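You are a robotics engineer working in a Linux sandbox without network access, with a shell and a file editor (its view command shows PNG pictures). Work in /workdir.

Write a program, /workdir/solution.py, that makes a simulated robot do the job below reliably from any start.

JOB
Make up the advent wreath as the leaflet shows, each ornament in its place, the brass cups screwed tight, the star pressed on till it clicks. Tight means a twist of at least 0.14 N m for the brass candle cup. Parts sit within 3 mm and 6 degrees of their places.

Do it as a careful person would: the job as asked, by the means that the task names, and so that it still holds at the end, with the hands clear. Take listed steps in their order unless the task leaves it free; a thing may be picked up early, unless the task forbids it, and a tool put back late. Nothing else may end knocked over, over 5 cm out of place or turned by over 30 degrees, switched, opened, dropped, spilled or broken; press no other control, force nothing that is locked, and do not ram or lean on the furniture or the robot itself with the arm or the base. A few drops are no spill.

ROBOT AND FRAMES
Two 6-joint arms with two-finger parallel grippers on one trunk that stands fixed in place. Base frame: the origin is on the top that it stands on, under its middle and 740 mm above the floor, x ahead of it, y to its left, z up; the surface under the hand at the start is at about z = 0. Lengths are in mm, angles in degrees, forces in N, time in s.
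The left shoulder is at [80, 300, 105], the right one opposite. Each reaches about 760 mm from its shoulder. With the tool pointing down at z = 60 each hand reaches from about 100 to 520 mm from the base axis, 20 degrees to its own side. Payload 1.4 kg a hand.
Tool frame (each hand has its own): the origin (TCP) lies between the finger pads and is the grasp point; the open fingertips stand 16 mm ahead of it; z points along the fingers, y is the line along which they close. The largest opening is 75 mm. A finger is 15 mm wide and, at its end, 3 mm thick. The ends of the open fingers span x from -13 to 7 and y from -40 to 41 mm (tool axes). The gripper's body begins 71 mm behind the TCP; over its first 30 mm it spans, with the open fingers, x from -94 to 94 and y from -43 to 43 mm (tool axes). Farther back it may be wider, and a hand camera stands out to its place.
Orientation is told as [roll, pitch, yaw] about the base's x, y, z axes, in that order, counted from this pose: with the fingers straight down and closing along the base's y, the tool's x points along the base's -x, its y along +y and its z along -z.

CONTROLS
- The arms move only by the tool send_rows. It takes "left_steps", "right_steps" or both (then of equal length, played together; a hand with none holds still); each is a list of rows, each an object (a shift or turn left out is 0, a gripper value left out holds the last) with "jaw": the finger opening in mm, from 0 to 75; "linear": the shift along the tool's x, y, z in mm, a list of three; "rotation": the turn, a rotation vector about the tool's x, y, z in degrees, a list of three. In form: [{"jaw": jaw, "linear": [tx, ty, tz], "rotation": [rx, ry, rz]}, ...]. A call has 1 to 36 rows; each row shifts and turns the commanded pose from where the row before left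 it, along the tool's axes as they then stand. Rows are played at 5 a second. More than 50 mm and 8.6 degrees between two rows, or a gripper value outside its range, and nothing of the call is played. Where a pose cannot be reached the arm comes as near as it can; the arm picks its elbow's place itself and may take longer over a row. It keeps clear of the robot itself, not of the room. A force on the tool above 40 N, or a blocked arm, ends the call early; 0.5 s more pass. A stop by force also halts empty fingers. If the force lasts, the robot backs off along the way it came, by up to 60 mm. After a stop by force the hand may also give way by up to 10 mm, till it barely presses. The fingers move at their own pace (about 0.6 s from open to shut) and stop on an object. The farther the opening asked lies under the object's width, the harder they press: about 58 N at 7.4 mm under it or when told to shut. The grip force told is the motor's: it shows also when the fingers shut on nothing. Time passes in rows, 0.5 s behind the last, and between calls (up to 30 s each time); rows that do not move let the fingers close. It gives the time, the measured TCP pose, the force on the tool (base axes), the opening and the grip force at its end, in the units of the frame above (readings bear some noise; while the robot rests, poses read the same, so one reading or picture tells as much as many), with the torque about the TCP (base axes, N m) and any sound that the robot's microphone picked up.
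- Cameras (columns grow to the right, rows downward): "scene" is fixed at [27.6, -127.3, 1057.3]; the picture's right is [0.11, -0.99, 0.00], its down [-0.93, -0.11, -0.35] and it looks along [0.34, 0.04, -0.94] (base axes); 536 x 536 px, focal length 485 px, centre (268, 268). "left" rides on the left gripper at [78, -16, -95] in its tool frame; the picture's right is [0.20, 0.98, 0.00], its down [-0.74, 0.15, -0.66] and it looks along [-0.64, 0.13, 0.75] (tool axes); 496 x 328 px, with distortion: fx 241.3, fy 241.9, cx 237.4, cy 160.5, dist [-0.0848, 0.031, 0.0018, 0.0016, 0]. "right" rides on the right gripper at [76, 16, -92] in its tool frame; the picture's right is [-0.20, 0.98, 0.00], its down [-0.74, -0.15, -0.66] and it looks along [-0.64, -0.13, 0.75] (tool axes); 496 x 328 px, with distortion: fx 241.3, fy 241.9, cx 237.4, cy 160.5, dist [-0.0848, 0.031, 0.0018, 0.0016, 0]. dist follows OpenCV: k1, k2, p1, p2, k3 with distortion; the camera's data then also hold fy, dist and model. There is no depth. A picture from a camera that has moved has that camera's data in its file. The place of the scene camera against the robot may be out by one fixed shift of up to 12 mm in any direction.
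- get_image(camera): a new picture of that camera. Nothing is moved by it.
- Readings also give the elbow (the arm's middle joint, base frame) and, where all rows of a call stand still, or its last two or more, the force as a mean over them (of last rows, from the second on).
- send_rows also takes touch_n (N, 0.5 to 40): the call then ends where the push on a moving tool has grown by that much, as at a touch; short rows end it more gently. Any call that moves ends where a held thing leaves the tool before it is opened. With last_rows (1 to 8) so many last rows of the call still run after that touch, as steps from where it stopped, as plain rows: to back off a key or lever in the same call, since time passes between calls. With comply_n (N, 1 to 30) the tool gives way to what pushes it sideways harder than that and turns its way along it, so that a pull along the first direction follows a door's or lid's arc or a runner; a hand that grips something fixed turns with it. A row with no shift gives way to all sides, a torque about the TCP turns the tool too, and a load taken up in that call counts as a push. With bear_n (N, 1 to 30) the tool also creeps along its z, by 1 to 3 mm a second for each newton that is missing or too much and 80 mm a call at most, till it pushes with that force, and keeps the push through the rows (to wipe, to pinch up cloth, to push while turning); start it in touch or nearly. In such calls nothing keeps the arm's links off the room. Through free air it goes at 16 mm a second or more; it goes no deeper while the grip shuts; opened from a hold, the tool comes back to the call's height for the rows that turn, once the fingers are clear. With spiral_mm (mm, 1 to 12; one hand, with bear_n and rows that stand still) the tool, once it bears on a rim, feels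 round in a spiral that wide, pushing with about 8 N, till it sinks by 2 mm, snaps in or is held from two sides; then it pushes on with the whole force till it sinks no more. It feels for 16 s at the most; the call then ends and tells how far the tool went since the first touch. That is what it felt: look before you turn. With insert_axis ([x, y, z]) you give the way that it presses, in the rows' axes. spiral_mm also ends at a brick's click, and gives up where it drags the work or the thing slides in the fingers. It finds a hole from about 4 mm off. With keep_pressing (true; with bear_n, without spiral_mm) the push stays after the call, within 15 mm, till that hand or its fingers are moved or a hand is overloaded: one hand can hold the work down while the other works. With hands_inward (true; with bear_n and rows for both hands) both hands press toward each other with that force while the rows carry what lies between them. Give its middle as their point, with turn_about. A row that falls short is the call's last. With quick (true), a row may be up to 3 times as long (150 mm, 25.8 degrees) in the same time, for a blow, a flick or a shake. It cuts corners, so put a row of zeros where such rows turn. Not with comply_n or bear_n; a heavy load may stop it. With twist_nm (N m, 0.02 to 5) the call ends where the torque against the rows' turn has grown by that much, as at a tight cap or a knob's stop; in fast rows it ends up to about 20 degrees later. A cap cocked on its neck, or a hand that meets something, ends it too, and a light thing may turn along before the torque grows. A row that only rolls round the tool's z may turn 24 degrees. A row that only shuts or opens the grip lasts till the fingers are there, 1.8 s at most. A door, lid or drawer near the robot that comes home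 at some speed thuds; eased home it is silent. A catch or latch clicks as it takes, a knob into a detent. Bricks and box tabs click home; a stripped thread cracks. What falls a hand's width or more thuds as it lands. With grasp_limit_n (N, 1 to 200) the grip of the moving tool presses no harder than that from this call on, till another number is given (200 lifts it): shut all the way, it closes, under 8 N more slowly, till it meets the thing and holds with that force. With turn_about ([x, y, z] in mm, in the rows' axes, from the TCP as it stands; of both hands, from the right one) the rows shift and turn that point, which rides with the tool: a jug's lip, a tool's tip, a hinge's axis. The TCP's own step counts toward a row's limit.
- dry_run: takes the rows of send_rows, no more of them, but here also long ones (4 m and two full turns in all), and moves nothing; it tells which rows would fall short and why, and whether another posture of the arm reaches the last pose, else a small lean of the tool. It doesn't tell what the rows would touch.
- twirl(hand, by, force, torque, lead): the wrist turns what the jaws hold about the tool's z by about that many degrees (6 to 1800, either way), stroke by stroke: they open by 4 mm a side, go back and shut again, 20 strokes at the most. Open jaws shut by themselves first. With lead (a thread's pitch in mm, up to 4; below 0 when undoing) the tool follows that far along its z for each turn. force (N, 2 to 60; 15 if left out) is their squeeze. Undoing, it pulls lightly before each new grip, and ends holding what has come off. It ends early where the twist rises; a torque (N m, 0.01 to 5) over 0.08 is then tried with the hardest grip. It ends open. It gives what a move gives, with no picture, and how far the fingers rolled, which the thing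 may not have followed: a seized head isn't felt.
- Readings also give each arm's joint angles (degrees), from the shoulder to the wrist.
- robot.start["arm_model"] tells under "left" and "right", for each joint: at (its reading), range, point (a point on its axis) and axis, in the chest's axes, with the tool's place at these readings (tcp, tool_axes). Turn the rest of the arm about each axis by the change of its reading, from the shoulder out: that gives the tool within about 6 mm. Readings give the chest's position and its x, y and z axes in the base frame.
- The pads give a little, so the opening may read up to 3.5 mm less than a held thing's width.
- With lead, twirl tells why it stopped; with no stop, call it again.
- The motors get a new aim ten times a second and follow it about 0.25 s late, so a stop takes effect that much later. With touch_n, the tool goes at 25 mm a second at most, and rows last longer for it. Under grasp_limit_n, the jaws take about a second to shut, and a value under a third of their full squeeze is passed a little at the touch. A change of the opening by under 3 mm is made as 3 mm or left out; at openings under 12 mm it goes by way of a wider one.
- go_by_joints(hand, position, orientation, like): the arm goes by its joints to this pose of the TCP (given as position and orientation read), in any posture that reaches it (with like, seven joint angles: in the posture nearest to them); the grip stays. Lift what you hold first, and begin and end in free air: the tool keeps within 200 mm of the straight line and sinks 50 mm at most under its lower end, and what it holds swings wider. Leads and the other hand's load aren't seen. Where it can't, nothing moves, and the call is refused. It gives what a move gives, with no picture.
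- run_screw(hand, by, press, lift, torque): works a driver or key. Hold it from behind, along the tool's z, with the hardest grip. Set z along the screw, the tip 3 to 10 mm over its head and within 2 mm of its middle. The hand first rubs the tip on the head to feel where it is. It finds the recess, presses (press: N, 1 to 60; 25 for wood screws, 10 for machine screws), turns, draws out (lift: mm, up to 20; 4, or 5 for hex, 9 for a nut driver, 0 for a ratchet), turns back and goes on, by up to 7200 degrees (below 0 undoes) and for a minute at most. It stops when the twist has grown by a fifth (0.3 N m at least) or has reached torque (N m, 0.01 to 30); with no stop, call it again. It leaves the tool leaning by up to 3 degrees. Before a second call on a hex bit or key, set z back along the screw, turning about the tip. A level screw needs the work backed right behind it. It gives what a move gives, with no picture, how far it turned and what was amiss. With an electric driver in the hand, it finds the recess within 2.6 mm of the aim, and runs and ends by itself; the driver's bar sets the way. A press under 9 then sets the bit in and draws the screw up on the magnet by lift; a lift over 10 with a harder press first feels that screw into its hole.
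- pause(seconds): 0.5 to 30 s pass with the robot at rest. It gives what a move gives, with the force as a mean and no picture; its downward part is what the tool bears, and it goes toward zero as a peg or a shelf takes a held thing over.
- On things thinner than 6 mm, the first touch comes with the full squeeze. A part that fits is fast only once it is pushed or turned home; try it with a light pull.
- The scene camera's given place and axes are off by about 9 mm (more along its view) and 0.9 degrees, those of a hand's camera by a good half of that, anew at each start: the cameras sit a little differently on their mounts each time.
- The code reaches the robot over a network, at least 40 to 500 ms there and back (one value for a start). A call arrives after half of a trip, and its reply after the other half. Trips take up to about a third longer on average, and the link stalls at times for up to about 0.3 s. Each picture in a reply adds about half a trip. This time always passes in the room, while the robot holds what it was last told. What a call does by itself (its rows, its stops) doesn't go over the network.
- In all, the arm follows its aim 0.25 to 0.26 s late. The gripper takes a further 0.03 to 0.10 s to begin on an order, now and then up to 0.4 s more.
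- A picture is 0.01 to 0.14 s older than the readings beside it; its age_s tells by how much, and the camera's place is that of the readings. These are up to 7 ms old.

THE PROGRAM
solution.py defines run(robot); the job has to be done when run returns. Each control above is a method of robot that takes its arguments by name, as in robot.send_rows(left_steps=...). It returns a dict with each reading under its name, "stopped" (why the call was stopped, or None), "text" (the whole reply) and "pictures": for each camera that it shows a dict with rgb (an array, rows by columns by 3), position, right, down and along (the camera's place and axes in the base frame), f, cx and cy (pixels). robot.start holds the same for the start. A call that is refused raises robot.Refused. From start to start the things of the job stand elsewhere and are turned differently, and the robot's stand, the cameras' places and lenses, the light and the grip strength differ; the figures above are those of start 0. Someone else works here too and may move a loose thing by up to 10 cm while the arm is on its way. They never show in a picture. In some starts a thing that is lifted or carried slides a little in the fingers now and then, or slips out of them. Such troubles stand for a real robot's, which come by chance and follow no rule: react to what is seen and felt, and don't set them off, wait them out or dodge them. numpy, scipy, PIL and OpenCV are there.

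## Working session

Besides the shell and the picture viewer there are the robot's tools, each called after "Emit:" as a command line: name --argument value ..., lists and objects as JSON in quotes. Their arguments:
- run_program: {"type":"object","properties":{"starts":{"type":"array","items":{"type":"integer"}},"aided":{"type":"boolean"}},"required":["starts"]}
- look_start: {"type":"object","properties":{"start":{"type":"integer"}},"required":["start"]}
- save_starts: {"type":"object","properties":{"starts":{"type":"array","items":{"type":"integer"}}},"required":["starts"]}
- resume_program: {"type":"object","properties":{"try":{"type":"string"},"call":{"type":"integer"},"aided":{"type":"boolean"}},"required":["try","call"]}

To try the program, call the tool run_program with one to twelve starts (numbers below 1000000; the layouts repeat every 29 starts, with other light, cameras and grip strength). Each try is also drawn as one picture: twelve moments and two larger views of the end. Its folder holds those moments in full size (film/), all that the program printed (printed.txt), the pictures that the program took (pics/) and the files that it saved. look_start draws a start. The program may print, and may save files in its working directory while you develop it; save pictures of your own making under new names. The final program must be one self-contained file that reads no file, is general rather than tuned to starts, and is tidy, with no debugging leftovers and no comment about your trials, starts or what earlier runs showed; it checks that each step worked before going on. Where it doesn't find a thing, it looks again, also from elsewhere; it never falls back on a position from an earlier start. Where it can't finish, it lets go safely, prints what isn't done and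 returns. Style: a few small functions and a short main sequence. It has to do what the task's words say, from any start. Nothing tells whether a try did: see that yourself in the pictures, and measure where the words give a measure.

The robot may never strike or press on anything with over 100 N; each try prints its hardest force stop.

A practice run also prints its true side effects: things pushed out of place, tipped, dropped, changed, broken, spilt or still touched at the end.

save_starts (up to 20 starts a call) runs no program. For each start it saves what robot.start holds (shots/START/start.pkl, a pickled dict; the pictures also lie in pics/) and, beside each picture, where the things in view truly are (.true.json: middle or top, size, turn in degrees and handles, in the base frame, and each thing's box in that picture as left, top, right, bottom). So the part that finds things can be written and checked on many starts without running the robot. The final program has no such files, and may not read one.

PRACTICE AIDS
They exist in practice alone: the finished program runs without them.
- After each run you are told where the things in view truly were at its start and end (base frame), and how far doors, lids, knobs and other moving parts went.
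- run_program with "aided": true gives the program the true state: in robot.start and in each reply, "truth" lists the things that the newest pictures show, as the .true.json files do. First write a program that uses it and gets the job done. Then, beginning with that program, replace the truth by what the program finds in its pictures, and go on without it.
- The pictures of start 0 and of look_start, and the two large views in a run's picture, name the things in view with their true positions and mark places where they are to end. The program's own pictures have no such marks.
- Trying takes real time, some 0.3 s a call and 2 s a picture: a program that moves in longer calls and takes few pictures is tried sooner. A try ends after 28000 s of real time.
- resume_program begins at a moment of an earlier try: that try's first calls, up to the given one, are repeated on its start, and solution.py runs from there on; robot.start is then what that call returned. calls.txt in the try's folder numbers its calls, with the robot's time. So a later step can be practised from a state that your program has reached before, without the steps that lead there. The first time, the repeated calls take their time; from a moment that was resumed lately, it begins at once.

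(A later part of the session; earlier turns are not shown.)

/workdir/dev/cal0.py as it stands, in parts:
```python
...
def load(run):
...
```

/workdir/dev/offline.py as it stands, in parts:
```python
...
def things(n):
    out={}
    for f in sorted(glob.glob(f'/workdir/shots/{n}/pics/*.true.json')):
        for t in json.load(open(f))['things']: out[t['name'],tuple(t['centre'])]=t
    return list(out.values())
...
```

```bash
cd /workdir; cat src/e_plan.py; cat dev/hook.py
```

```text
from d_shapes import *
# ---------------------------------------------------------------- keeping clear

LEVEL = np.eye(3)
TRAVEL_GAP = 25.


def solid(pose, half, radius):
    """A box with its upright edges rounded off; with no length and width it is a cylinder."""
    return np.r_[pose[0], pose[1].ravel(), half, radius]


def rod(a, b, radius):
    return solid(((a + b) / 2, swing(UP, b - a)), (0, 0, norm(b - a) / 2 + 0.7 * radius), radius)


def clearance(balls, solids):
    """The least gap between each set of balls (x, y, z, radius) and the solids."""
    axes = solids[:, 3:12].reshape(-1, 3, 3).astype(np.float32)
    middles = np.einsum("mi,mij->jm", solids[:, :3], axes).astype(np.float32)
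    half, radius = solids[:, 12:15].T.astype(np.float32), solids[:, 15].astype(np.float32)
    balls = balls.astype(np.float32)
    x, y, z = (abs(balls[..., :3] @ axes[:, :, k].T - middles[k]) - half[k] for k in range(3))
    across = np.sqrt(np.maximum(x, 0) ** 2 + np.maximum(y, 0) ** 2) - radius
    gap = np.sqrt(np.maximum(across, 0) ** 2 + np.maximum(z, 0) ** 2) + np.minimum(np.maximum(across, z), 0)
    return (gap.min(-1) - balls[..., 3]).min(-1)


def finger_balls(jaw):
    balls = []
    for z in (14.5, 7, -1, -10, -20, -32, -45, -59):
        front = np.interp(z, [-70, -41, -1, 16], [-75, -47, -16, -3])
        r = np.interp(z, [-49, -13, 16], [12, 3.5, 1.5])
        for x in np.linspace(front + r, 6.5 - r, int((6.5 - front) / (8 + r)) + 2):
            balls += [(x, side * (jaw / 2 + r), z, r) for side in (-1, 1)]
    return np.array(balls)


def body_balls(sign):
    """The gripper's body, the wrist and the camera on its bracket."""
    balls = [(x, y, -81, 16) for x in np.linspace(-79, -7, 5) for y in np.linspace(-32, 32, 4)]
    balls += [(x, y, z, 4) for x in (-90, 4) for y in (-42, 42) for z in (-72, -97)]
    balls += [(-44, 0, z, 36) for z in (-118, -142, -166)]
    balls += [(x, y * sign, z, r) for x, y, z, r in ((86, -17, -104, 25), (58, -12, -116, 17), (34, -8, -120, 17),
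                                                     (10, -4, -122, 17))]
    return np.array(balls)


def carried(balls, poses):
    """Balls of the tool's frame at each of these tool poses."""
    points = balls[:, :3] @ np.swapaxes(poses[1], -1, -2) + poses[0][..., None, :]
    return np.concatenate([points, np.broadcast_to(balls[:, 3:], points.shape[:-1] + (1,))], -1)


def strung(a, b, count, radius):
    points = np.linspace(a, b, count, axis=-2)
    return np.concatenate([points, np.full(points.shape[:-1] + (1,), radius)], -1)


def arm_solids(arm):
    elbow, hinge, wrist, tool = links(arm.root, arm.q)
    hand = [solid(compose(tool, (np.array(at), LEVEL)), half, 15) for at, half in
            (((-43, 0, -45), (45, 55, 70)), ((60, 0, -110), (45, 25, 35)))]
    return hand + [rod(arm.root * [1, 1, 0], arm.root, 60), rod(arm.root, elbow, 55), rod(elbow, hinge, 60),
                   rod(hinge, wrist, 55), rod(wrist, tool[0] - 100 * tool[1][:, 2], 55)]


def arm_gap(arm, postures, solids, jaw, floor=0., load=None):
    """How far the arm, with a load of balls in its hand, stays from the solids, the floor and itself."""
    elbow, hinge, wrist, tools = links(arm.root, postures)
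    fingers = carried(finger_balls(jaw), tools)
    body = carried(body_balls(arm.sign) if load is None else np.vstack([body_balls(arm.sign), load]), tools)
    limbs = np.concatenate([strung(elbow, hinge, 7, 50), strung(hinge, wrist, 2, 42)], -2)
    hand = np.concatenate([fingers, body], -2)
    upper = strung(np.broadcast_to(arm.root, elbow.shape), elbow, 7, 38)
    own = norm(hand[..., None, :3] - upper[..., None, :, :3]).min(-1) - hand[..., 3] - 38
    foot = np.array([rod(arm.root * [1, 1, 0], arm.root - 10 * UP, 48)])
    return np.min([clearance(np.concatenate([hand, limbs, upper[..., 3:, :]], -2), solids), clearance(hand, foot),
                   own.min(-1), (fingers[..., 2] - fingers[..., 3]).min(-1) - floor + 10,
                   (body[..., 2] - body[..., 3]).min(-1) - floor], axis=0)


def waypoints(arm, ends, count):
    """Postures to pass through: above the two ends, folded up, and scattered in between."""
    chance = np.random.default_rng(count)
    folded = [np.r_[q[0], HOME[1:4], q[4:] * share] for q in ends for share in (0, 1)]
    raised = [q + np.array([0, -1, more, -more / 2, 0, 0]) * by for q in ends for by in (5, 10, 20, 35)
              for more in (-0.7, 0, 0.7)]
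    anchors = np.array(list(ends) + folded)
    mixed = chance.dirichlet(np.full(len(anchors), 0.3), count) @ anchors
    return np.vstack([folded, raised, mixed + chance.normal(0, [10, 10, 12, 15, 15, 20], (count, 6))])


def route(arm, goal, gap):
    """A clear way of postures from here to the goal; gap(postures) tells how clear they are."""
    ends = np.array([arm.q, goal])
    end_places, end_gaps = forward(arm.root, ends)[0], gap(ends)

    def clear(postures):
        away = norm(forward(arm.root, postures)[0][:, None] - end_places)
        return gap(postures) > np.minimum((end_gaps - 2 + 0.2 * away).min(1), TRAVEL_GAP)

    for count in (20, 150):
        nodes = waypoints(arm, ends, count)
        nodes = np.vstack([ends, nodes[clear(nodes) & (arm.room(nodes) > 3)]])
        cost = norm((nodes[:, None] - nodes) * [1, 1, 1, 0.5, 0.5, 0.3]) + 8
        legs = {}
        for _ in range(2 * count):
            towards, chain = dijkstra(cost, indices=1, return_predecessors=True)[1], [0]
            while chain[-1] not in (1, -9999):
                chain.append(towards[chain[-1]])
            if chain[-1] != 1:
                break
            for a, b in zip(chain, chain[1:]):
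                if (a, b) not in legs:
                    legs[a, b] = arm.sweep(nodes[a], nodes[b])
                    if not clear(np.linspace(nodes[a], nodes[b], 2 * len(legs[a, b]) + 1)[1:-1]).all():
                        cost[a, b] = cost[b, a] = np.inf
                        break
            else:
                return np.vstack([np.vstack([legs[leg], legs[leg][-1:]]) for leg in zip(chain, chain[1:])])
    raise Trouble(f"no clear way for the {arm.side} arm")


def room_solids(wreath):
    """The wreath's base and what stands round the work place, which is laid out about the wreath."""
    middle = wreath[0] * [1, 1, 0]
    boxes = (([0, 1050, 0], (2000, 490, 2000), LEVEL), ([0, -1100, 0], (2000, 495, 2000), LEVEL),
             ([880, 0, 0], (495, 2000, 2000), LEVEL), ([256, 0, 126], (25, 265, 140), spin(1, 18)))
    return [solid((middle + 17 * UP, LEVEL), (0, 0, 18), WREATH_RADIUS + 2), solid((0 * UP, LEVEL), (0, 0, 60), 60),
            solid((0 * UP, LEVEL), (0, 0, 1200), 35)] + [solid((middle + at, R), half, 5) for at, half, R in boxes]


def wreath_viewpoints(arm, view, wreath, gap, count=9):
    """Postures as unlike each other as can be, each of which shows most of the wreath's marks."""
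    chance = np.random.default_rng(0)
    yaw, lean, side, x, y, z = chance.uniform([-100, -5, -25, -140, -140, 150], [100, 50, 25, 140, 140, 300], (6000, 6)).T
    tools = wreath[0] * [1, 1, 0] + np.c_[x, y, z], tool_axes(bearing(wreath[0] - arm.root) + yaw, lean, side)
    postures = arm.joints(tools)
    shown = view.sees(view.project(MARKS @ wreath[1].T + wreath[0], compose(tools, arm.mount)), 12).sum(1)
    cameras = compose(tools, arm.mount)[0] - wreath[0]
    postures = postures[(shown >= 8) & (arm.room(postures) > 5) & (norm(cameras) < 370) & (unit(cameras)[:, 2] > 0.65)][:250]
    postures = postures[gap(postures) > TRAVEL_GAP]
    chosen = [arm.q]
    for _ in range(count):
        chosen.append(postures[norm((postures[:, None] - chosen) * [3, 2, 1.5, 0.7, 1, 0.6]).min(1).argmax()])
    return sorted(chosen[1:], key=lambda q: q[5])


def learn_arms(arms):
    """Finds the wreath and calibrates both arms on it. Gives its x, y and yaw."""
    wreath, views = np.array([320., 0., 0.]), []
    for arm in arms:
        arm.follow(np.vstack([up := arm.line((arm.pose[0] + 70 * UP, tool_axes(0, 20))), arm.sweep(up[-1], HOME)]), jaw=75)
    for arm, other in (arms, arms[::-1]):
        for target in ([wreath[0], wreath[1]], [300, 110 * arm.sign], [300, -110 * arm.sign], [420, 0], [200, 0]):
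            target = np.r_[target, WREATH_TOP]
            arm.follow(arm.sweep(arm.q, arm.joints(viewing_pose(arm, target, bearing(target - arm.root), 22, 0, 340))))
            view = arm.look()
            found = match_marks(view, wreath[2])
            if found:
                break
        else:
            raise Trouble("the wreath is not to be seen")
        own = [view]
        wreath = calibrate([arm], own, found)
        unseen = solid((np.array([600., 0, 0]), LEVEL), (480, 900, 122), 5)
        solids = np.array(room_solids(wreath_pose(*wreath)) + arm_solids(other) + [unseen])
        gap = lambda q: arm_gap(arm, q, solids, 75)
        for q in wreath_viewpoints(arm, view, wreath_pose(*wreath), gap):
            arm.follow(route(arm, q, gap), still=1)
            view = arm.look()
            if match_marks(view, wreath[2]):
                own.append(view)
        arm.follow(route(arm, HOME, gap))
        views += own
    wreath = calibrate(arms, views, wreath)
    tips = {arm: find_fingertips([view for view in views if view.arm is arm]) for arm in arms}
    learn_arms.views = views  #DEV
    return calibrate(arms, views, wreath, tips)
"""development logging: wraps the robot, records calls and views"""
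import sys,pickle,numpy as np,time
sys.path.insert(0,'/workdir/src')
np.set_printoptions(precision=2,suppress=True,linewidth=220)
LOGF=None
def say(*a):
    global LOGF
    if LOGF is None: LOGF=open('dev.txt','w')
    print(*a,file=LOGF,flush=True)
class Rob:
    def __init__(s,robot): s._r=robot;s.start=robot.start;s.Refused=robot.Refused;s.n=0;s.truth={};s.note(robot.start);s.f=open('calls.pkl','wb');s.verbose=False
    def note(s,r):
        if 'truth' in r:
            s.all=r['truth']
            for t in r['truth']: s.truth[t['name']]=t
        if 'clock' in r: s.clock=r['clock']
    def __getattr__(s,name):
        def call(**k):
            r=getattr(s._r,name)(**k);s.n+=name!='dry_run';s.note(r)
            pickle.dump((s.n,name,k,{a:b for a,b in r.items() if a!='pictures'}),s.f);s.f.flush()
            if name!='get_image':
                ex={a:b for a,b in r.items() if not a.startswith(('left_','right_','chest','left joints','right joints')) and a not in('text','pictures','truth','clock') and b is not None}
                if ex or s.verbose:
                    side=k.get('hand') or ('left' if 'left_steps' in k else 'right')
                    say('   #',s.n,name,{a:b for a,b in k.items() if 'steps' not in a},r.get(side+'_position'),'f',r.get(side+'_ft_force'),'t',r.get(side+'_ft_torque'),'w',r.get(side+'_grip_width'),r.get(side+'_gripper_force'),ex)
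            return r
        return call
    def find(s,word): return [t for t in s.all if word in t['name']]
VF=None
def keep(view,rob,tag=''):
    global VF
    if VF is None: VF=open('views.pkl','wb')
    pickle.dump(dict(n=rob.n,tag=tag,side=view.arm.side,rgb=view.rgb,pose=view.pose,joints=view.joints,width=view.width,mount=view.arm.mount,tool=view.arm.pose,focal=view.focal,middle=view.middle,dist=view.dist,truth=getattr(rob,'all',None)),VF);VF.flush()
def loadall(f):
    o=[]
    with open(f,'rb') as h:
        while True:
            try:o.append(pickle.load(h))
            except Exception:return o
```

```bash
cd /workdir; cat dev/exp.py; cat solution.py; cat dev/offline.py dev/crops.py dev/pics.py dev/t3.py dev/tile.py
```

```text
"""helpers for physics experiments (aided)"""
import sys;sys.path.insert(0,'/workdir/dev')
from hook import *
from e_plan import *
NAMES={'cup':'brass candle cup','candle':'red advent candle','fir':'tall wooden fir','blue':'blue bauble pick','gold':'gold bauble pick','cone':'pine cone pick','rose':'pink rose pick','star':'tree star'}
PAD=np.array([-1.,0,6])
GRIPS={'cup':(24,50),'candle':(72,40),'fir':(97,34),'blue':(42,46),'gold':(42,46),'cone':(42,52),'rose':(38,54),'star':(22,50)}
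class Part:
    def __init__(s,kind,pose): s.kind,s.pose=kind,pose
    def solids(s):
        out=[]
        for _,p,_ in SHAPES[s.kind]:
            hx,hy,_=abs(p).max(0);r=min(hx,hy);z0,z1=p[:,2].min(),p[:,2].max()
            out.append(solid(compose(s.pose,(UP*(z0+z1)/2,LEVEL)),(hx-r,hy-r,(z1-z0)/2),r))
        return out
    def balls(s,held):
        out=[]
        for _,p,_ in SHAPES[s.kind]:
            r=abs(p[:,:2]).max();z0,z1=p[:,2].min(),p[:,2].max()
            zs=np.linspace(z0+min(r*.7,(z1-z0)/2),z1-min(r*.7,(z1-z0)/2),int((z1-z0)/(r+3))+1)
            out+=[(0,0,z,r) for z in zs]
        return carried(np.array(out),held)
class W: pass
def save(w,rob):
    st={k:v for k,v in w.__dict__.items() if k not in('arms','rob')}
    st['arms']=[{k:v for k,v in a.__dict__.items() if k not in('robot','reply')} for a in w.arms]
    pickle.dump(st,open(f'state{rob.n}.pkl','wb'));say('saved',rob.n)
def begin(robot,state=None,n=0):
    rob=Rob(robot);w=W();w.rob=rob;rob.n=n
    if state:
        st=pickle.load(open(state,'rb'));w.arms=[]
        for d in st.pop('arms'):
            a=Arm.__new__(Arm);a.__dict__.update(d);a.robot=rob;w.arms.append(a)
            if not hasattr(a,'sag'): a.sag=np.zeros(6);a.command=forward(a.root,a.read_q+a.slack)
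        w.__dict__.update(st);return w
    w.arms=[Arm(rob,'left'),Arm(rob,'right')]
    T={}
    def note():
        for t in rob.all: T[t['name'],tuple(np.round(np.array(t['centre'])/10))]=t
    note();x=learn_arms(w.arms);note();w.wreath=wreath_pose(*x);w.parts=[]
    W0=rob.truth['wreath base'];c0=np.array(W0['centre'])+spin(2,W0['yaw']+90)@[8,0,0];sh=np.r_[x[:2]-c0[:2],0];w.shift=sh
    say('wreath',x,sh,calibrate.rms,len(learn_arms.views))
    for v in learn_arms.views: keep(v,rob,'learn')
    for a in w.arms: say(a.offsets,a.mount[0]-nominal_mount(a.sign)[0],a.root-a.read_root)
    for t in T.values():
        for k,nm in NAMES.items():
            if t['name']==nm: w.parts.append(Part(k,(np.r_[t['centre'][:2],max(t['foot_top_z'][0],0)]+sh,LEVEL)));w.parts[-1].t=t
    save(w,rob);return w
def solids(w,arm,but=None):
    return np.array(room_solids(w.wreath)+[s for p in w.parts if p is not but and p.pose is not None for s in p.solids()]+arm_solids(w.arms[arm is w.arms[0]]))
def travel(w,arm,goal,jaw=None,but=None):
    S=solids(w,arm,but);load=arm.held[0].balls(arm.held[1]) if arm.held else None
    path=route(arm,arm.joints(goal) if isinstance(goal,tuple) else goal,lambda q:arm_gap(arm,q,S,jaw or arm.width,0,load))
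    assert arm.follow(path,jaw=jaw)
def grip_pose(kind,heading,lean):
    R=tool_axes(heading,lean);return GRIPS[kind][0]*UP-R@PAD,R
def best_grip(w,arm,part,pose,lean,rise=40,roll=0,heads=np.arange(0,360,10.)):
    g=grip_pose(part.kind,heads,lean);T=(g[0]@pose[1].T+pose[0],pose[1]@g[1])
    q=arm.joints(T);room=np.minimum(arm.room(q),arm.room(arm.joints(shifted(T,rise*UP))))
    gap=arm_gap(arm,q,solids(w,arm,part),GRIPS[part.kind][1])
    sc=np.minimum(np.minimum(gap,22),room*2)-abs(q[:,5]-roll)*.03;i=sc.argmax()
    say('grip',part.kind,arm.side,'head',heads[i],'lean',lean,'gap %.1f room %.1f'%(gap[i],room[i]),q[i])
    return heads[i],sc[i]
def track(w,view,reach=12):
    m=find_marks(view.rgb);P=lambda at:view.project(MARKS@at[1].T+at[0])
    d=norm(P(w.wreath)[:,None]-m[:,:2])+100*(IS_STUD[:,None]!=m[:,2]) if len(m) else np.full((9,1),99.)
    ids=np.flatnonzero(d.min(1)<reach)
    if len(ids)<2: say('track lost');return w.wreath
    px=m[d.argmin(1)[ids],:2];level=(np.r_[w.wreath[0][:2],WREATH_TOP],spin(2,bearing(w.wreath[1][:,0])));pr=near_pose(level,np.array([10,10,2]),1,10)
    w.wreath=refine(lambda at:np.r_[(P(at)[ids]-px).ravel()/.3,pr(at)],level)
    say('track',ids,w.wreath[0],turn_of(w.wreath[1]),'res',abs(P(w.wreath)[ids]-px).max().round(2));return w.wreath
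def tr(w,kind,near=None):
    ts=[t for t in w.rob.all if t['name']==NAMES.get(kind,kind)]
    if not ts: return None
    t=min(ts,key=lambda t:norm(np.array(t['centre'])[:2]-(near[:2] if near is not None else 0)))
    return {k:v for k,v in t.items() if k not in('name','box','size')}
def look(w,arm,tag):
    v=arm.look();keep(v,w.rob,tag);return v
def pick(w,arm,part,lean,force=25,heading=None):
    k=part.kind;h=best_grip(w,arm,part,part.pose,lean)[0] if heading is None else heading
    g=grip_pose(k,h,lean);travel(w,arm,shifted(compose(part.pose,g),45*UP),GRIPS[k][1]);vs=[look(w,arm,k)];p0=part.pose
    pr=near_pose(p0,np.array([10,10,4]),1)
    part.pose=fit_part(vs,SHAPES[k],p0,pr,(25,18,12,8,5,3,2,2));say('fit1',part.pose[0]-p0[0],turn_of(part.pose[1]))
    arm.move(shifted(compose((part.pose[0],LEVEL),g),22*UP));vs.append(look(w,arm,k))
    part.pose=fit_part(vs,SHAPES[k],part.pose,pr,(5,3,2,2));say('fit2',part.pose[0]-p0[0],turn_of(part.pose[1]))
    arm.move(compose((part.pose[0],LEVEL),g),step=8,within=1);look(w,arm,k+' at');arm.set_jaw(0,force)
    held=compose(inverse(arm.pose),part.pose);say('width',arm.width)
    arm.move(shifted(arm.pose,35*UP),step=8);v=look(w,arm,k+' held');part.pose=None;arm.held=part,held;inhand(w,arm,v)
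def inhand(w,arm,v):
    part,held=arm.held;p0=compose(arm.pose,held)
    f=fit_part([v],SHAPES[part.kind],p0,near_pose(p0,2,3),(8,5,3,2,2));h=compose(inverse(arm.pose),f)
    say('inhand',h[0],h[1][:,2],'moved',h[0]-held[0],'tilt',round(angle(f[1][:,2],UP),1),'foot',f[0],tr(w,part.kind,f[0]));arm.held=part,h
def over(w,arm,seat,heading,z):
    part,held=arm.held;foot=compose(w.wreath,(SEATS[seat]+z*UP,LEVEL))[0]
    R=tool_axes(heading,0)@swing(held[1][:,2],-UP);R=swing(R@held[1][:,2],w.wreath[1][:,2])@R
    return foot-R@held[0],R
def over2(w,arm,seat,heading,lean,z):
    part,held=arm.held;foot=compose(w.wreath,(SEATS[seat]+z*UP,LEVEL))[0]
    R=tool_axes(heading,lean);R=swing(R@held[1][:,2],w.wreath[1][:,2])@R
    return foot-R@held[0],R
def rep(w,A,seat,tag,kind):
    r=A.reply;st=r['stopped'];s=A.side
    f=compose(inverse(w.wreath),compose(A.pose,A.held[1]))[0]-SEATS[seat]
    v=look(w,A,tag);say(tag,'foot',f,'f',r[s+'_ft_force'],r[s+'_ft_torque'],'w',A.width,'roll %.0f'%A.q[5],tr(w,kind,A.pose[0]),tr(w,'wreath base')['centre'],st);return v
def watch(w,arm,target,other_eye,count=8000):
    chance=np.random.default_rng(1)
    yaw,lean,side,dist=chance.uniform([-100,-10,-15,190],[100,45,15,330],(count,4)).T
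    axes=tool_axes(bearing(target-arm.root)+yaw,lean,side)
    tools=(target-np.einsum('nij,nj->ni',axes,unit([-0.42,0.1*arm.sign,0.9])*dist[:,None]+arm.mount[0]),axes)
    q=arm.joints(tools);eyes=compose(tools,arm.mount)[0]
    sep=norm(np.cross(unit(eyes-target),unit(other_eye-target)))
    sc=sep-dist/600-.3*unit(eyes-target)[:,2]
    idx=np.flatnonzero(arm.room(q)>5);idx=idx[np.argsort(-sc[idx])][:2500:2]
    S=solids(w,arm);gap=arm_gap(arm,q[idx],S,75)
    ray=target+unit(eyes[idx]-target)[:,None]*np.linspace(45,170,15)[:,None]
    Sp=np.array([s for p in w.parts if p.pose is not None for s in p.solids()])
    los=clearance(np.concatenate([ray,np.zeros(ray.shape[:2]+(1,))],-1),Sp)
    i=idx[np.flatnonzero((gap>20)&(los>8))[0]]
    say('watch',q[i],'eye',eyes[i]-target,'sep %.2f'%sep[i]);travel(w,arm,q[i],75)
KP=np.radians([80,80,80,10,10,10.])
def jac(root,q):
    return (forward(root,q+np.eye(6)*.01)[0]-forward(root,q)[0])/1000/np.radians(.01)
def push(arm,goal,force,steps=4,**k):
    q=arm.joints(goal);d=jac(arm.root,q)@(-force*UP)/KP
    return arm.follow(np.linspace(arm.q,q+d,steps+1)[1:],free=False,**k)
def felt(arm):
    err=backward(arm.read_root,arm.command)-arm.sag-arm.read_q
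    return err,-np.linalg.lstsq(jac(arm.root,arm.q)/(KP*DEAD_BAND)[:,None],err/DEAD_BAND,rcond=None)[0]
def register(w,view,reach=12):
    """wreath-frame camera pose from marks"""
    keepw=w.wreath;seen=track(w,view,reach);w.wreath=keepw
    fix=compose(w.wreath,inverse(seen));view.raw=view.pose;view.pose=compose(fix,view.pose);return fix
import sys;sys.path.insert(0,'/workdir/dev')
from exp import *
def run(robot):
    w=begin(robot,'/workdir/runs/018_start21/state181.pkl',181);L,R=w.arms;rob=w.rob;seat=3
    cup=L.held[0];L.held=None;L.set_jaw(42);L.move(shifted(L.pose,40*UP));cup.pose=compose(w.wreath,(SEATS[seat],LEVEL))
    c=min([p for p in w.parts if p.kind=='candle'],key=lambda p:p.pose[0][1]);lean=12
    full=SHAPES['candle'];SHAPES['candle']=[('red',lathe((19,10.5),(84,10.5),(93,1)),0)]
    pick(w,L,c,lean,58);SHAPES['candle']=full
    h,_=best_grip(w,L,c,compose(w.wreath,(SEATS[seat]+31*UP,LEVEL)),lean)
    foot=lambda:compose(inverse(w.wreath),compose(L.pose,L.held[1]))[0]-SEATS[seat]
    travel(w,L,over2(w,L,seat,h,lean,45));v=look(w,L,'over');track(w,v);inhand(w,L,v)
    watch(w,R,cup.pose[0]+30*UP,v.pose[0]);look(w,R,'side');w.h=h;save(w,rob)
    for z in (36,26,20,14,8):
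        L.move(over2(w,L,seat,h,lean,z),step=3,free=False);v=rep(w,L,seat,'in %d'%z,'candle');look(w,R,'side');say(felt(L))
    at=L.pose
    for f in (5,10,15):
        push(L,at,f);rep(w,L,seat,'push %d'%f,'candle')
    L.move(at,step=1,free=False);L.set_jaw(40);rep(w,L,seat,'open','candle');L.move(shifted(L.pose,40*UP));look(w,R,'side');L.held=None;c.pose=compose(w.wreath,(SEATS[seat]+10*UP,LEVEL))
    travel(w,L,HOME)
    for kind in ('rose','cone','blue'):
        c=[p for p in w.parts if p.kind==kind][0];h=best_grip(w,R,c,c.pose,12)[0];g=grip_pose(kind,h,12)
        travel(w,R,shifted(compose(c.pose,g),30*UP),56);v=look(w,R,kind);c.pose=fit_part([v],SHAPES[kind],c.pose,near_pose(c.pose,np.array([10,10,2]),1),(25,18,12,8,5,3,2,2))
        R.move(compose((c.pose[0],LEVEL),g),step=8,within=1)
        for f in (12,25,40,58): R.set_jaw(0,f);say(kind,f,R.width,R.reply['right_gripper_force'])
        look(w,R,kind);R.set_jaw(56);R.move(shifted(R.pose,40*UP));look(w,R,kind)
"""scenes from truth, for offline tests"""
import sys;sys.path.insert(0,'/workdir/dev')
from hook import *
import json,glob
def things(n):
    out={}
    for f in sorted(glob.glob(f'/workdir/shots/{n}/pics/*.true.json')):
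        for t in json.load(open(f))['things']: out[t['name'],tuple(t['centre'])]=t
    return list(out.values())
if __name__=='__main__':
    for n in range(29):
        T=things(n);w=[t for t in T if 'wreath' in t['name']][0]
        print(n,w['centre'][:2],w['yaw'],[(t['name'][:4],[round(a-b) for a,b in zip(t['centre'][:2],w['centre'])],t['yaw']) for t in T if 'board' in t['name']],len(T))
import sys;sys.path.insert(0,'/workdir/dev')
from hook import *
from b_arm import *
from tile import tile
def mkview(d):
    v=View(dict(rgb=d['rgb'],f=d['focal'][0],fy=d['focal'][1],cx=d['middle'][0]+.5,cy=d['middle'][1]+.5,dist=d['dist']),d['pose']);v.d=d;v.width=d['width'];v.covered=hand_mask(v,d['mount'],d['width']);return v
def crop(v,P,half,size=360):
    uv=v.project(np.array(P,float));r=half*241/norm(np.array(P)-v.pose[0]);s=size/(2*r)
    M=np.array([[-s,0,size/2+s*uv[0]],[0,-s,size/2+s*uv[1]]])
    return cv2.warpAffine(v.rgb[:,:,::-1],M,(size,size),flags=cv2.INTER_CUBIC),M
if __name__=='__main__':
    ims=[];lab=[]
    for d in loadall(sys.argv[1]):
        ts=[t for t in d['truth'] if d['tag'] in t['name']]
        if not ts: continue
        t=min(ts,key=lambda t:norm(np.array(t['centre'])[:2]-d['tool'][0][:2]))
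        if sum(l.startswith(d['tag']) for l in lab)>=3:continue
        ims.append(crop(mkview(d),t['centre'],max(t['size'])*.72,330)[0]);lab.append(d['tag']+str(d['n']))
    tile(ims,6,'/workdir/view/a.png',lab)
def overlay(v,shape,pose,half,mid,size=330):
    from d_shapes import outline,edge_points
    im,M=crop(v,pose[0]+pose[1][:,2]*mid,half,size);T=lambda p:tuple(np.round((M@[p[0],p[1],1])*16).astype(int))
    for i,P,px,n in outline(v,shape,pose):
        for p in px: cv2.circle(im,T(p),10,(255,255,0),-1,cv2.LINE_AA,4)
    for p in edge_points(v,shape,pose,3)[1]: cv2.circle(im,T(p),10,(255,0,255),-1,cv2.LINE_AA,4)
    return im
from crops import *
D=loadall(sys.argv[1]+'/views.pkl');sel=eval(sys.argv[2]) if len(sys.argv)>2 else range(len(D));cols=int(sys.argv[3]) if len(sys.argv)>3 else 3;s=float(sys.argv[4]) if len(sys.argv)>4 else 1
tile([cv2.resize(D[i]['rgb'][::-1,::-1,::-1],None,fx=s,fy=s,interpolation=cv2.INTER_CUBIC if s>=1 else cv2.INTER_AREA) for i in sel],cols,'/workdir/view/a.png',[f"{i} {D[i]['tag']} #{D[i]['n']}" for i in sel])
from crops import *
D=loadall(sys.argv[1]+'/views.pkl');P=eval(sys.argv[2])
tile([crop(mkview(d),P,float(sys.argv[3]),250)[0] for d in D],6,'/workdir/view/a.png',[d['tag']+str(d['n']) for d in D])
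import cv2,sys,numpy as np,os
def tile(ims,cols,out,labels=None):
    h=max(i.shape[0] for i in ims);w=max(i.shape[1] for i in ims)
    rows=(len(ims)+cols-1)//cols
    o=np.zeros((rows*h,cols*w,3),np.uint8)
    for k,i in enumerate(ims):
        i=i.copy()
        if labels: cv2.putText(i,str(labels[k]),(3,14),0,.5,(0,255,255),1)
        o[k//cols*h:k//cols*h+i.shape[0],k%cols*w:k%cols*w+i.shape[1]]=i
    cv2.imwrite(out,o)
if __name__=='__main__':
    out,cols,s=sys.argv[1],int(sys.argv[2]),float(sys.argv[3])
    fs=sys.argv[4:]
    tile([cv2.resize(cv2.imread(f),None,fx=s,fy=s,interpolation=cv2.INTER_CUBIC if s>=1 else cv2.INTER_AREA) for f in fs],cols,out,[os.path.basename(f)[:-4] for f in fs])
```

```bash
cd /workdir; ls shots/21 shots/21/pics; python -c "
import json
d=json.load(open('shots/21/pics/000_scene.true.json'))
for t in d['things']: print(t)
"; cd dev; python tile.py /workdir/view/a.png 3 1 ../shots/{21,14,5,24,2,6}/pics/000_scene.png
```

```text
shots/21:
pics
start.pkl

shots/21/pics:
000_left.json
000_left.png
000_left.true.json
000_right.json
000_right.png
000_right.true.json
000_scene.json
000_scene.png
000_scene.true.json
{'name': 'wreath base', 'centre': [295.0, 43.0, 21.0], 'size': [232.0, 245.0, 41.0], 'yaw': -90.0, 'tilt': 0, 'foot_top_z': [0.0, 41.0], 'box': [211, 226, 334, 336]}
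{'name': 'red advent candle', 'centre': [355.0, 385.0, 58.0], 'size': [21.0, 21.0, 100.0], 'yaw': -90.0, 'tilt': 0, 'foot_top_z': [8.0, 108.0], 'box': [97, 361, 121, 389]}
{'name': 'red advent candle', 'centre': [355.0, 335.0, 58.0], 'size': [21.0, 21.0, 100.0], 'yaw': -90.0, 'tilt': 0, 'foot_top_z': [8.0, 108.0], 'box': [122, 340, 144, 369]}
{'name': 'red advent candle', 'centre': [355.0, 285.0, 58.0], 'size': [21.0, 21.0, 100.0], 'yaw': -90.0, 'tilt': 0, 'foot_top_z': [8.0, 108.0]}
{'name': 'red advent candle', 'centre': [355.0, 235.0, 58.0], 'size': [21.0, 21.0, 100.0], 'yaw': -90.0, 'tilt': 0, 'foot_top_z': [8.0, 108.0], 'box': [169, 302, 182, 318]}
{'name': 'pink rose pick', 'centre': [268.0, -260.0, 33.0], 'size': [37.0, 38.0, 49.0], 'yaw': -92.0, 'tilt': 0, 'foot_top_z': [8.0, 57.0], 'box': [374, 186, 392, 202]}
{'name': 'gold bauble pick', 'centre': [473.0, -294.0, 28.0], 'size': [30.0, 30.0, 56.0], 'yaw': 161.0, 'tilt': 0, 'foot_top_z': [0.0, 56.0], 'box': [314, 130, 327, 150]}
{'name': 'pine cone pick', 'centre': [335.0, -402.0, 31.0], 'size': [35.0, 35.0, 62.0], 'yaw': 93.0, 'tilt': 0, 'foot_top_z': [0.0, 62.0], 'box': [389, 134, 406, 156]}
{'name': 'blue bauble pick', 'centre': [419.0, -282.0, 28.0], 'size': [30.0, 30.0, 56.0], 'yaw': -17.0, 'tilt': 0, 'foot_top_z': [0.0, 56.0], 'box': [329, 145, 342, 165]}
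{'name': 'tall wooden fir', 'centre': [445.0, -196.0, 57.0], 'size': [46.0, 46.0, 114.0], 'yaw': -70.0, 'tilt': 0, 'foot_top_z': [0.0, 114.0], 'box': [290, 142, 311, 181]}
{'name': 'brass candle cup', 'centre': [264.0, 418.0, 23.0], 'size': [38.0, 38.0, 30.0], 'yaw': -171.0, 'tilt': 0, 'foot_top_z': [8.0, 38.0], 'box': [122, 423, 146, 447]}
{'name': 'brass candle cup', 'centre': [179.0, 294.0, 15.0], 'size': [38.0, 38.0, 30.0], 'yaw': 17.0, 'tilt': 0, 'foot_top_z': [0.0, 30.0], 'box': [213, 410, 226, 429]}
{'name': 'brass candle cup', 'centre': [191.0, 412.0, 15.0], 'size': [38.0, 38.0, 30.0], 'yaw': -9.0, 'tilt': 0, 'foot_top_z': [0.0, 30.0], 'box': [155, 453, 179, 478]}
{'name': 'brass candle cup', 'centre': [434.0, 321.0, 15.0], 'size': [38.0, 38.0, 30.0], 'yaw': -19.0, 'tilt': 0, 'foot_top_z': [0.0, 30.0], 'box': [107, 321, 128, 342]}
{'name': 'tree star', 'centre': [441.0, -125.0, 6.0], 'size': [34.0, 14.0, 36.0], 'yaw': -88.0, 'tilt': 97, 'foot_top_z': [-3.0, 15.0], 'box': [271, 188, 287, 203]}
{'name': 'candle board', 'centre': [315.0, 310.0, 13.0], 'size': [220.0, 170.0, 26.0], 'yaw': -90.0, 'tilt': 0, 'foot_top_z': [0.0, 26.0], 'box': [86, 303, 207, 452]}
```

View /workdir/view/a.png

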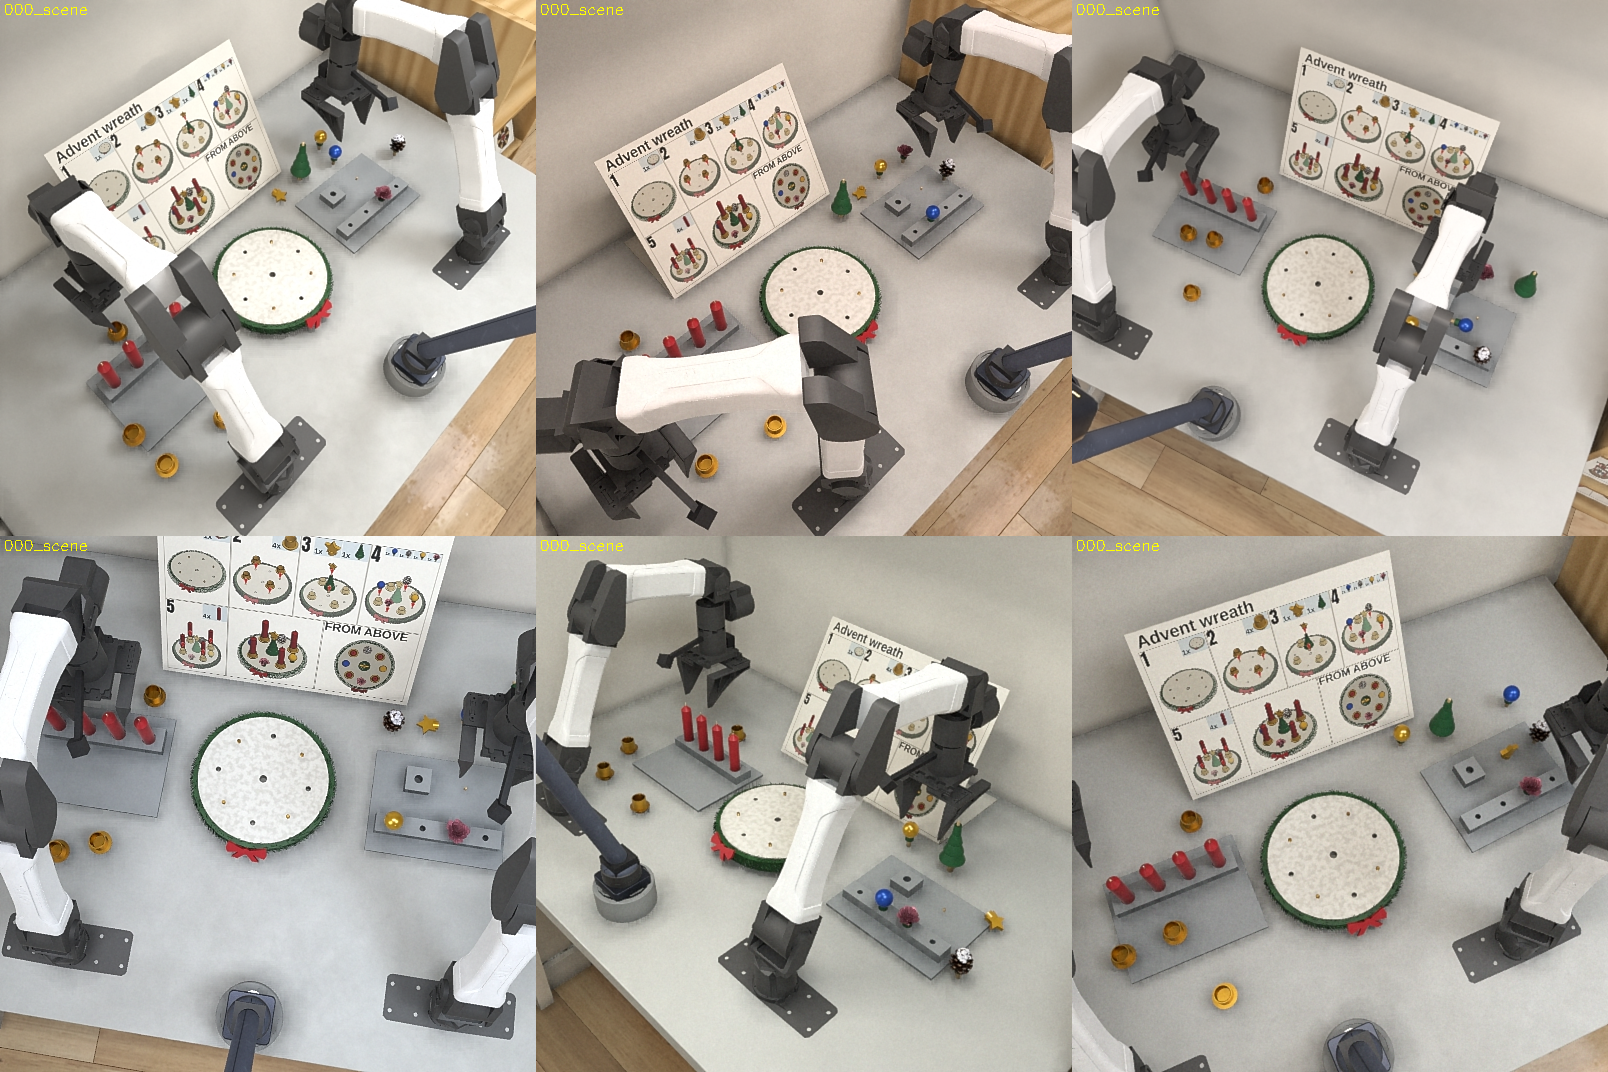

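```bash
cd /workdir/dev; cat > /tmp/l.py <<'E'
import sys;sys.path.insert(0,'/workdir/dev')
from offline import *
import cv2
im=np.full((700,1400,3),255,np.uint8)
col={'cup':(0,160,220),'candle':(0,0,220),'fir':(0,130,0),'star':(0,0,0),'pick':(200,80,0)}
for n in range(29):
    T=things(n);w=[t for t in T if 'wreath' in t['name']][0];c=np.array(w['centre'][:2])
    row=[]
    for t in T:
        k=[k for k in col if k in t['name']]
        if not k or 'board' in t['name']: continue
        p=np.array(t['centre'][:2])-c
        cv2.circle(im,(int(700-p[1]),int(350-p[0])),5,col[k[0]],-1)
        if k[0]!='candle': row.append('%s(%d,%d,%d|%d)'%(t['name'].split()[0][:4] if k[0]=='pick' else k[0][:3],*t['centre'][:2],t['foot_top_z'][0],t['tilt']))
    print(n,c.astype(int),' '.join(sorted(row)))
cv2.circle(im,(700,350),116,(0,100,0),2)
cv2.imwrite('/workdir/view/a.png',cv2.resize(im,None,fx=.6,fy=.6,interpolation=cv2.INTER_AREA))
E
python /tmp/l.py
```

```text
0 [364 -28] blue(484,-187,0|0) cup(201,393,0|0) cup(229,288,0|0) cup(296,325,8|0) cup(375,130,0|0) fir(405,-263,7|4) gold(503,-450,0|0) pine(515,-277,0|0) pink(506,-386,0|0) sta(399,-375,5|97)
1 [358  44] blue(325,-225,8|0) cup(213,391,0|0) cup(234,318,0|0) cup(306,447,0|0) cup(504,317,0|0) fir(492,-241,0|0) gold(339,-376,0|0) pine(489,-402,0|0) pink(324,-276,8|0) sta(421,-352,5|90)
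2 [290 -49] blue(275,-325,8|0) cup(158,187,0|0) cup(168,324,0|0) cup(256,368,0|0) cup(453,243,0|0) fir(448,-335,0|0) gold(446,-243,0|0) pine(265,-484,0|0) pink(274,-376,8|0) sta(393,-463,-3|114)
3 [360 -49] blue(397,-536,0|0) cup(230,181,0|0) cup(296,303,8|0) cup(301,223,8|0) cup(516,306,0|0) fir(519,-423,0|0) gold(323,-271,8|0) pine(320,-421,8|0) pink(320,-372,8|0) sta(491,-259,-3|97)
4 [272   4] blue(375,-396,8|0) cup(163,298,0|0) cup(248,357,8|0) cup(275,292,8|0) cup(457,291,0|0) fir(353,-260,8|0) pine(436,-184,0|0) pink(272,-326,8|0) sta(444,-351,-3|97)
5 [315 -66] blue(377,-362,-8|73) cup(200,170,0|0) cup(314,244,8|0) cup(325,185,8|0) cup(492,151,0|0) fir(501,-454,0|0) gold(325,-275,8|0) pine(325,-425,8|0) pink(494,-369,0|0) sta(445,-249,5|90)
6 [281 -87] blue(443,-498,0|0) cup(157,147,0|0) cup(271,267,8|0) cup(275,185,8|0) cup(446,105,0|0) fir(438,-358,0|0) gold(447,-283,0|0) pine(353,-501,8|0) pink(267,-435,8|0) sta(349,-442,8|0)
7 [356  55] blue(493,-167,0|0) cup(210,287,0|0) cup(212,455,0|0) cup(367,456,0|0) cup(492,241,0|0) fir(395,-221,8|0) gold(317,-182,8|0) pine(389,-359,8|0) pink(505,-248,0|0) sta(447,-326,-7|112)
8 [340 -77] blue(490,-342,0|0) cup(299,207,8|0) cup(429,86,0|0) fir(404,-308,8|2) gold(325,-275,8|0) pine(511,-417,0|0) pink(492,-248,0|0) sta(334,-473,-7|110)
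9 [358  33] blue(325,-225,8|0) cup(224,336,0|0) cup(237,415,0|0) cup(291,341,8|0) cup(449,403,8|0) fir(460,-370,0|0) pine(491,-184,0|0) pink(324,-276,8|0) sta(490,-286,-3|97)
10 [355   3] blue(464,-187,0|0) cup(220,245,0|0) cup(244,423,0|0) cup(325,235,8|0) cup(326,403,0|0) fir(371,-405,8|0) gold(443,-409,8|0) pine(521,-343,0|0) pink(324,-326,8|0) sta(495,-249,-3|97)
11 [335  50] blue(339,-333,8|0) cup(235,272,0|0) cup(246,459,0|0) cup(325,235,8|0) cup(325,285,8|0) fir(392,-206,8|0) gold(465,-356,0|0) pine(461,-424,0|0) pink(471,-214,0|0) sta(355,-398,-3|97)
12 [335 -72] blue(325,-325,8|0) cup(204,207,0|0) cup(220,340,0|0) cup(320,210,8|0) cup(350,319,8|0) fir(405,-309,8|1) gold(496,-312,0|0) pine(385,-454,8|0) pink(315,-503,0|0) sta(513,-484,-3|97)
13 [349  53] blue(407,-345,8|0) cup(216,431,0|0) cup(231,346,0|0) cup(315,309,8|0) cup(519,375,0|0) fir(512,-300,0|0) gold(489,-223,0|0) pine(338,-388,0|0) pink(324,-276,8|0) sta(473,-139,-3|97)
14 [327 108] blue(316,-196,8|0) cup(202,337,0|0) cup(228,461,0|0) cup(294,484,-10|40) cup(507,434,0|0) fir(467,-77,0|0) gold(489,-222,0|0) pine(381,-322,8|0) pink(485,-302,0|0) sta(481,-151,-3|97)
15 [362  22] blue(489,-244,0|0) cup(230,393,0|0) cup(300,281,8|0) cup(325,385,8|0) cup(502,460,0|0) fir(499,-347,0|0) gold(325,-175,8|0) pine(325,-325,8|0) pink(324,-276,8|0) sta(455,-153,-7|115)
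16 [330  30] blue(485,-144,0|0) cup(218,337,0|0) cup(281,290,8|0) cup(321,450,0|0) cup(509,316,0|0) fir(405,-210,8|0) gold(523,-263,0|0) pine(470,-366,0|0) pink(324,-276,8|0) sta(408,-354,5|90)
17 [ 337 -106] blue(325,-375,8|0) cup(210,238,0|0) cup(248,150,0|0) cup(317,285,-3|22) cup(463,150,-6|24) fir(505,-386,0|0) gold(413,-488,8|0) pine(393,-552,0|0) pink(324,-426,8|0) sta(529,-468,-3|97)
18 [ 312 -112] blue(275,-375,8|0) cup(161,260,0|0) cup(165,174,0|0) cup(227,306,0|0) cup(278,145,8|0) fir(355,-360,8|0) gold(317,-542,0|0) pine(439,-517,0|0) pink(274,-426,8|0) sta(426,-322,-3|97)
19 [294 100] blue(275,-175,8|0) cup(179,413,0|0) cup(217,331,0|0) cup(272,457,8|0) cup(450,409,0|0) fir(355,-160,8|0) gold(324,-344,0|0) pine(461,-213,0|0) pink(449,-120,0|0) sta(373,-318,-5|85)
20 [296  -7] blue(420,-267,0|0) cup(160,331,0|0) cup(165,250,0|0) cup(275,235,8|0) cup(447,243,0|0) fir(476,-370,0|0) gold(423,-184,0|0) pine(269,-365,8|0) pink(266,-316,8|0) sta(276,-438,-3|97)
21 [295  43] blue(419,-282,0|0) cup(179,294,0|0) cup(191,412,0|0) cup(264,418,8|0) cup(434,321,0|0) fir(445,-196,0|0) gold(473,-294,0|0) pine(335,-402,0|0) pink(268,-260,8|0) sta(441,-125,-3|97)
22 [294  85] blue(275,-175,8|0) cup(185,455,0|0) cup(219,386,-4|31) cup(275,285,8|0) cup(275,335,8|0) fir(448,-185,0|0) gold(275,-125,8|0) pine(295,-351,0|0) pink(472,-273,0|0) sta(355,-240,8|0)
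23 [ 268 -102] blue(275,-375,8|0) cup(152,237,0|0) cup(170,146,0|0) cup(196,298,0|0) cup(275,85,8|0) fir(355,-360,8|0) gold(275,-325,8|0) pine(463,-532,0|0) pink(445,-291,0|0) sta(408,-398,-3|114)
24 [354  39] blue(523,-279,0|0) cup(200,345,0|0) cup(225,281,0|0) cup(298,430,-8|35) cup(484,243,0|0) fir(554,-368,-25|103) gold(325,-175,8|0) pine(493,-157,0|0) pink(324,-276,8|0) sta(507,-218,-3|97)
25 [314  93] blue(338,-283,8|0) cup(217,406,-12|51) cup(218,337,-4|28) cup(448,404,0|0) fir(444,-316,0|0) gold(434,-95,0|0) pine(331,-350,0|0) sta(457,-205,-3|97)
26 [363  52] blue(491,-131,0|0) cup(257,325,0|0) cup(325,285,8|0) cup(325,451,0|0) cup(423,463,0|0) fir(518,-335,0|0) gold(477,-223,0|0) pine(403,-356,8|0) pink(324,-276,8|0) sta(405,-290,8|0)
27 [261  87] blue(357,-230,0|0) cup(156,507,0|0) cup(376,269,0|0) fir(383,-300,0|0) gold(225,-125,8|0) pine(275,-353,0|0) sta(412,-184,-3|97)
28 [291  12] blue(464,-286,0|0) cup(210,271,0|0) cup(210,341,0|0) cup(304,187,8|0) cup(328,475,0|0) fir(355,-251,8|0) gold(440,-203,0|0) pine(478,-399,0|0) pink(396,-447,0|0) sta(264,-415,-4|88)
```

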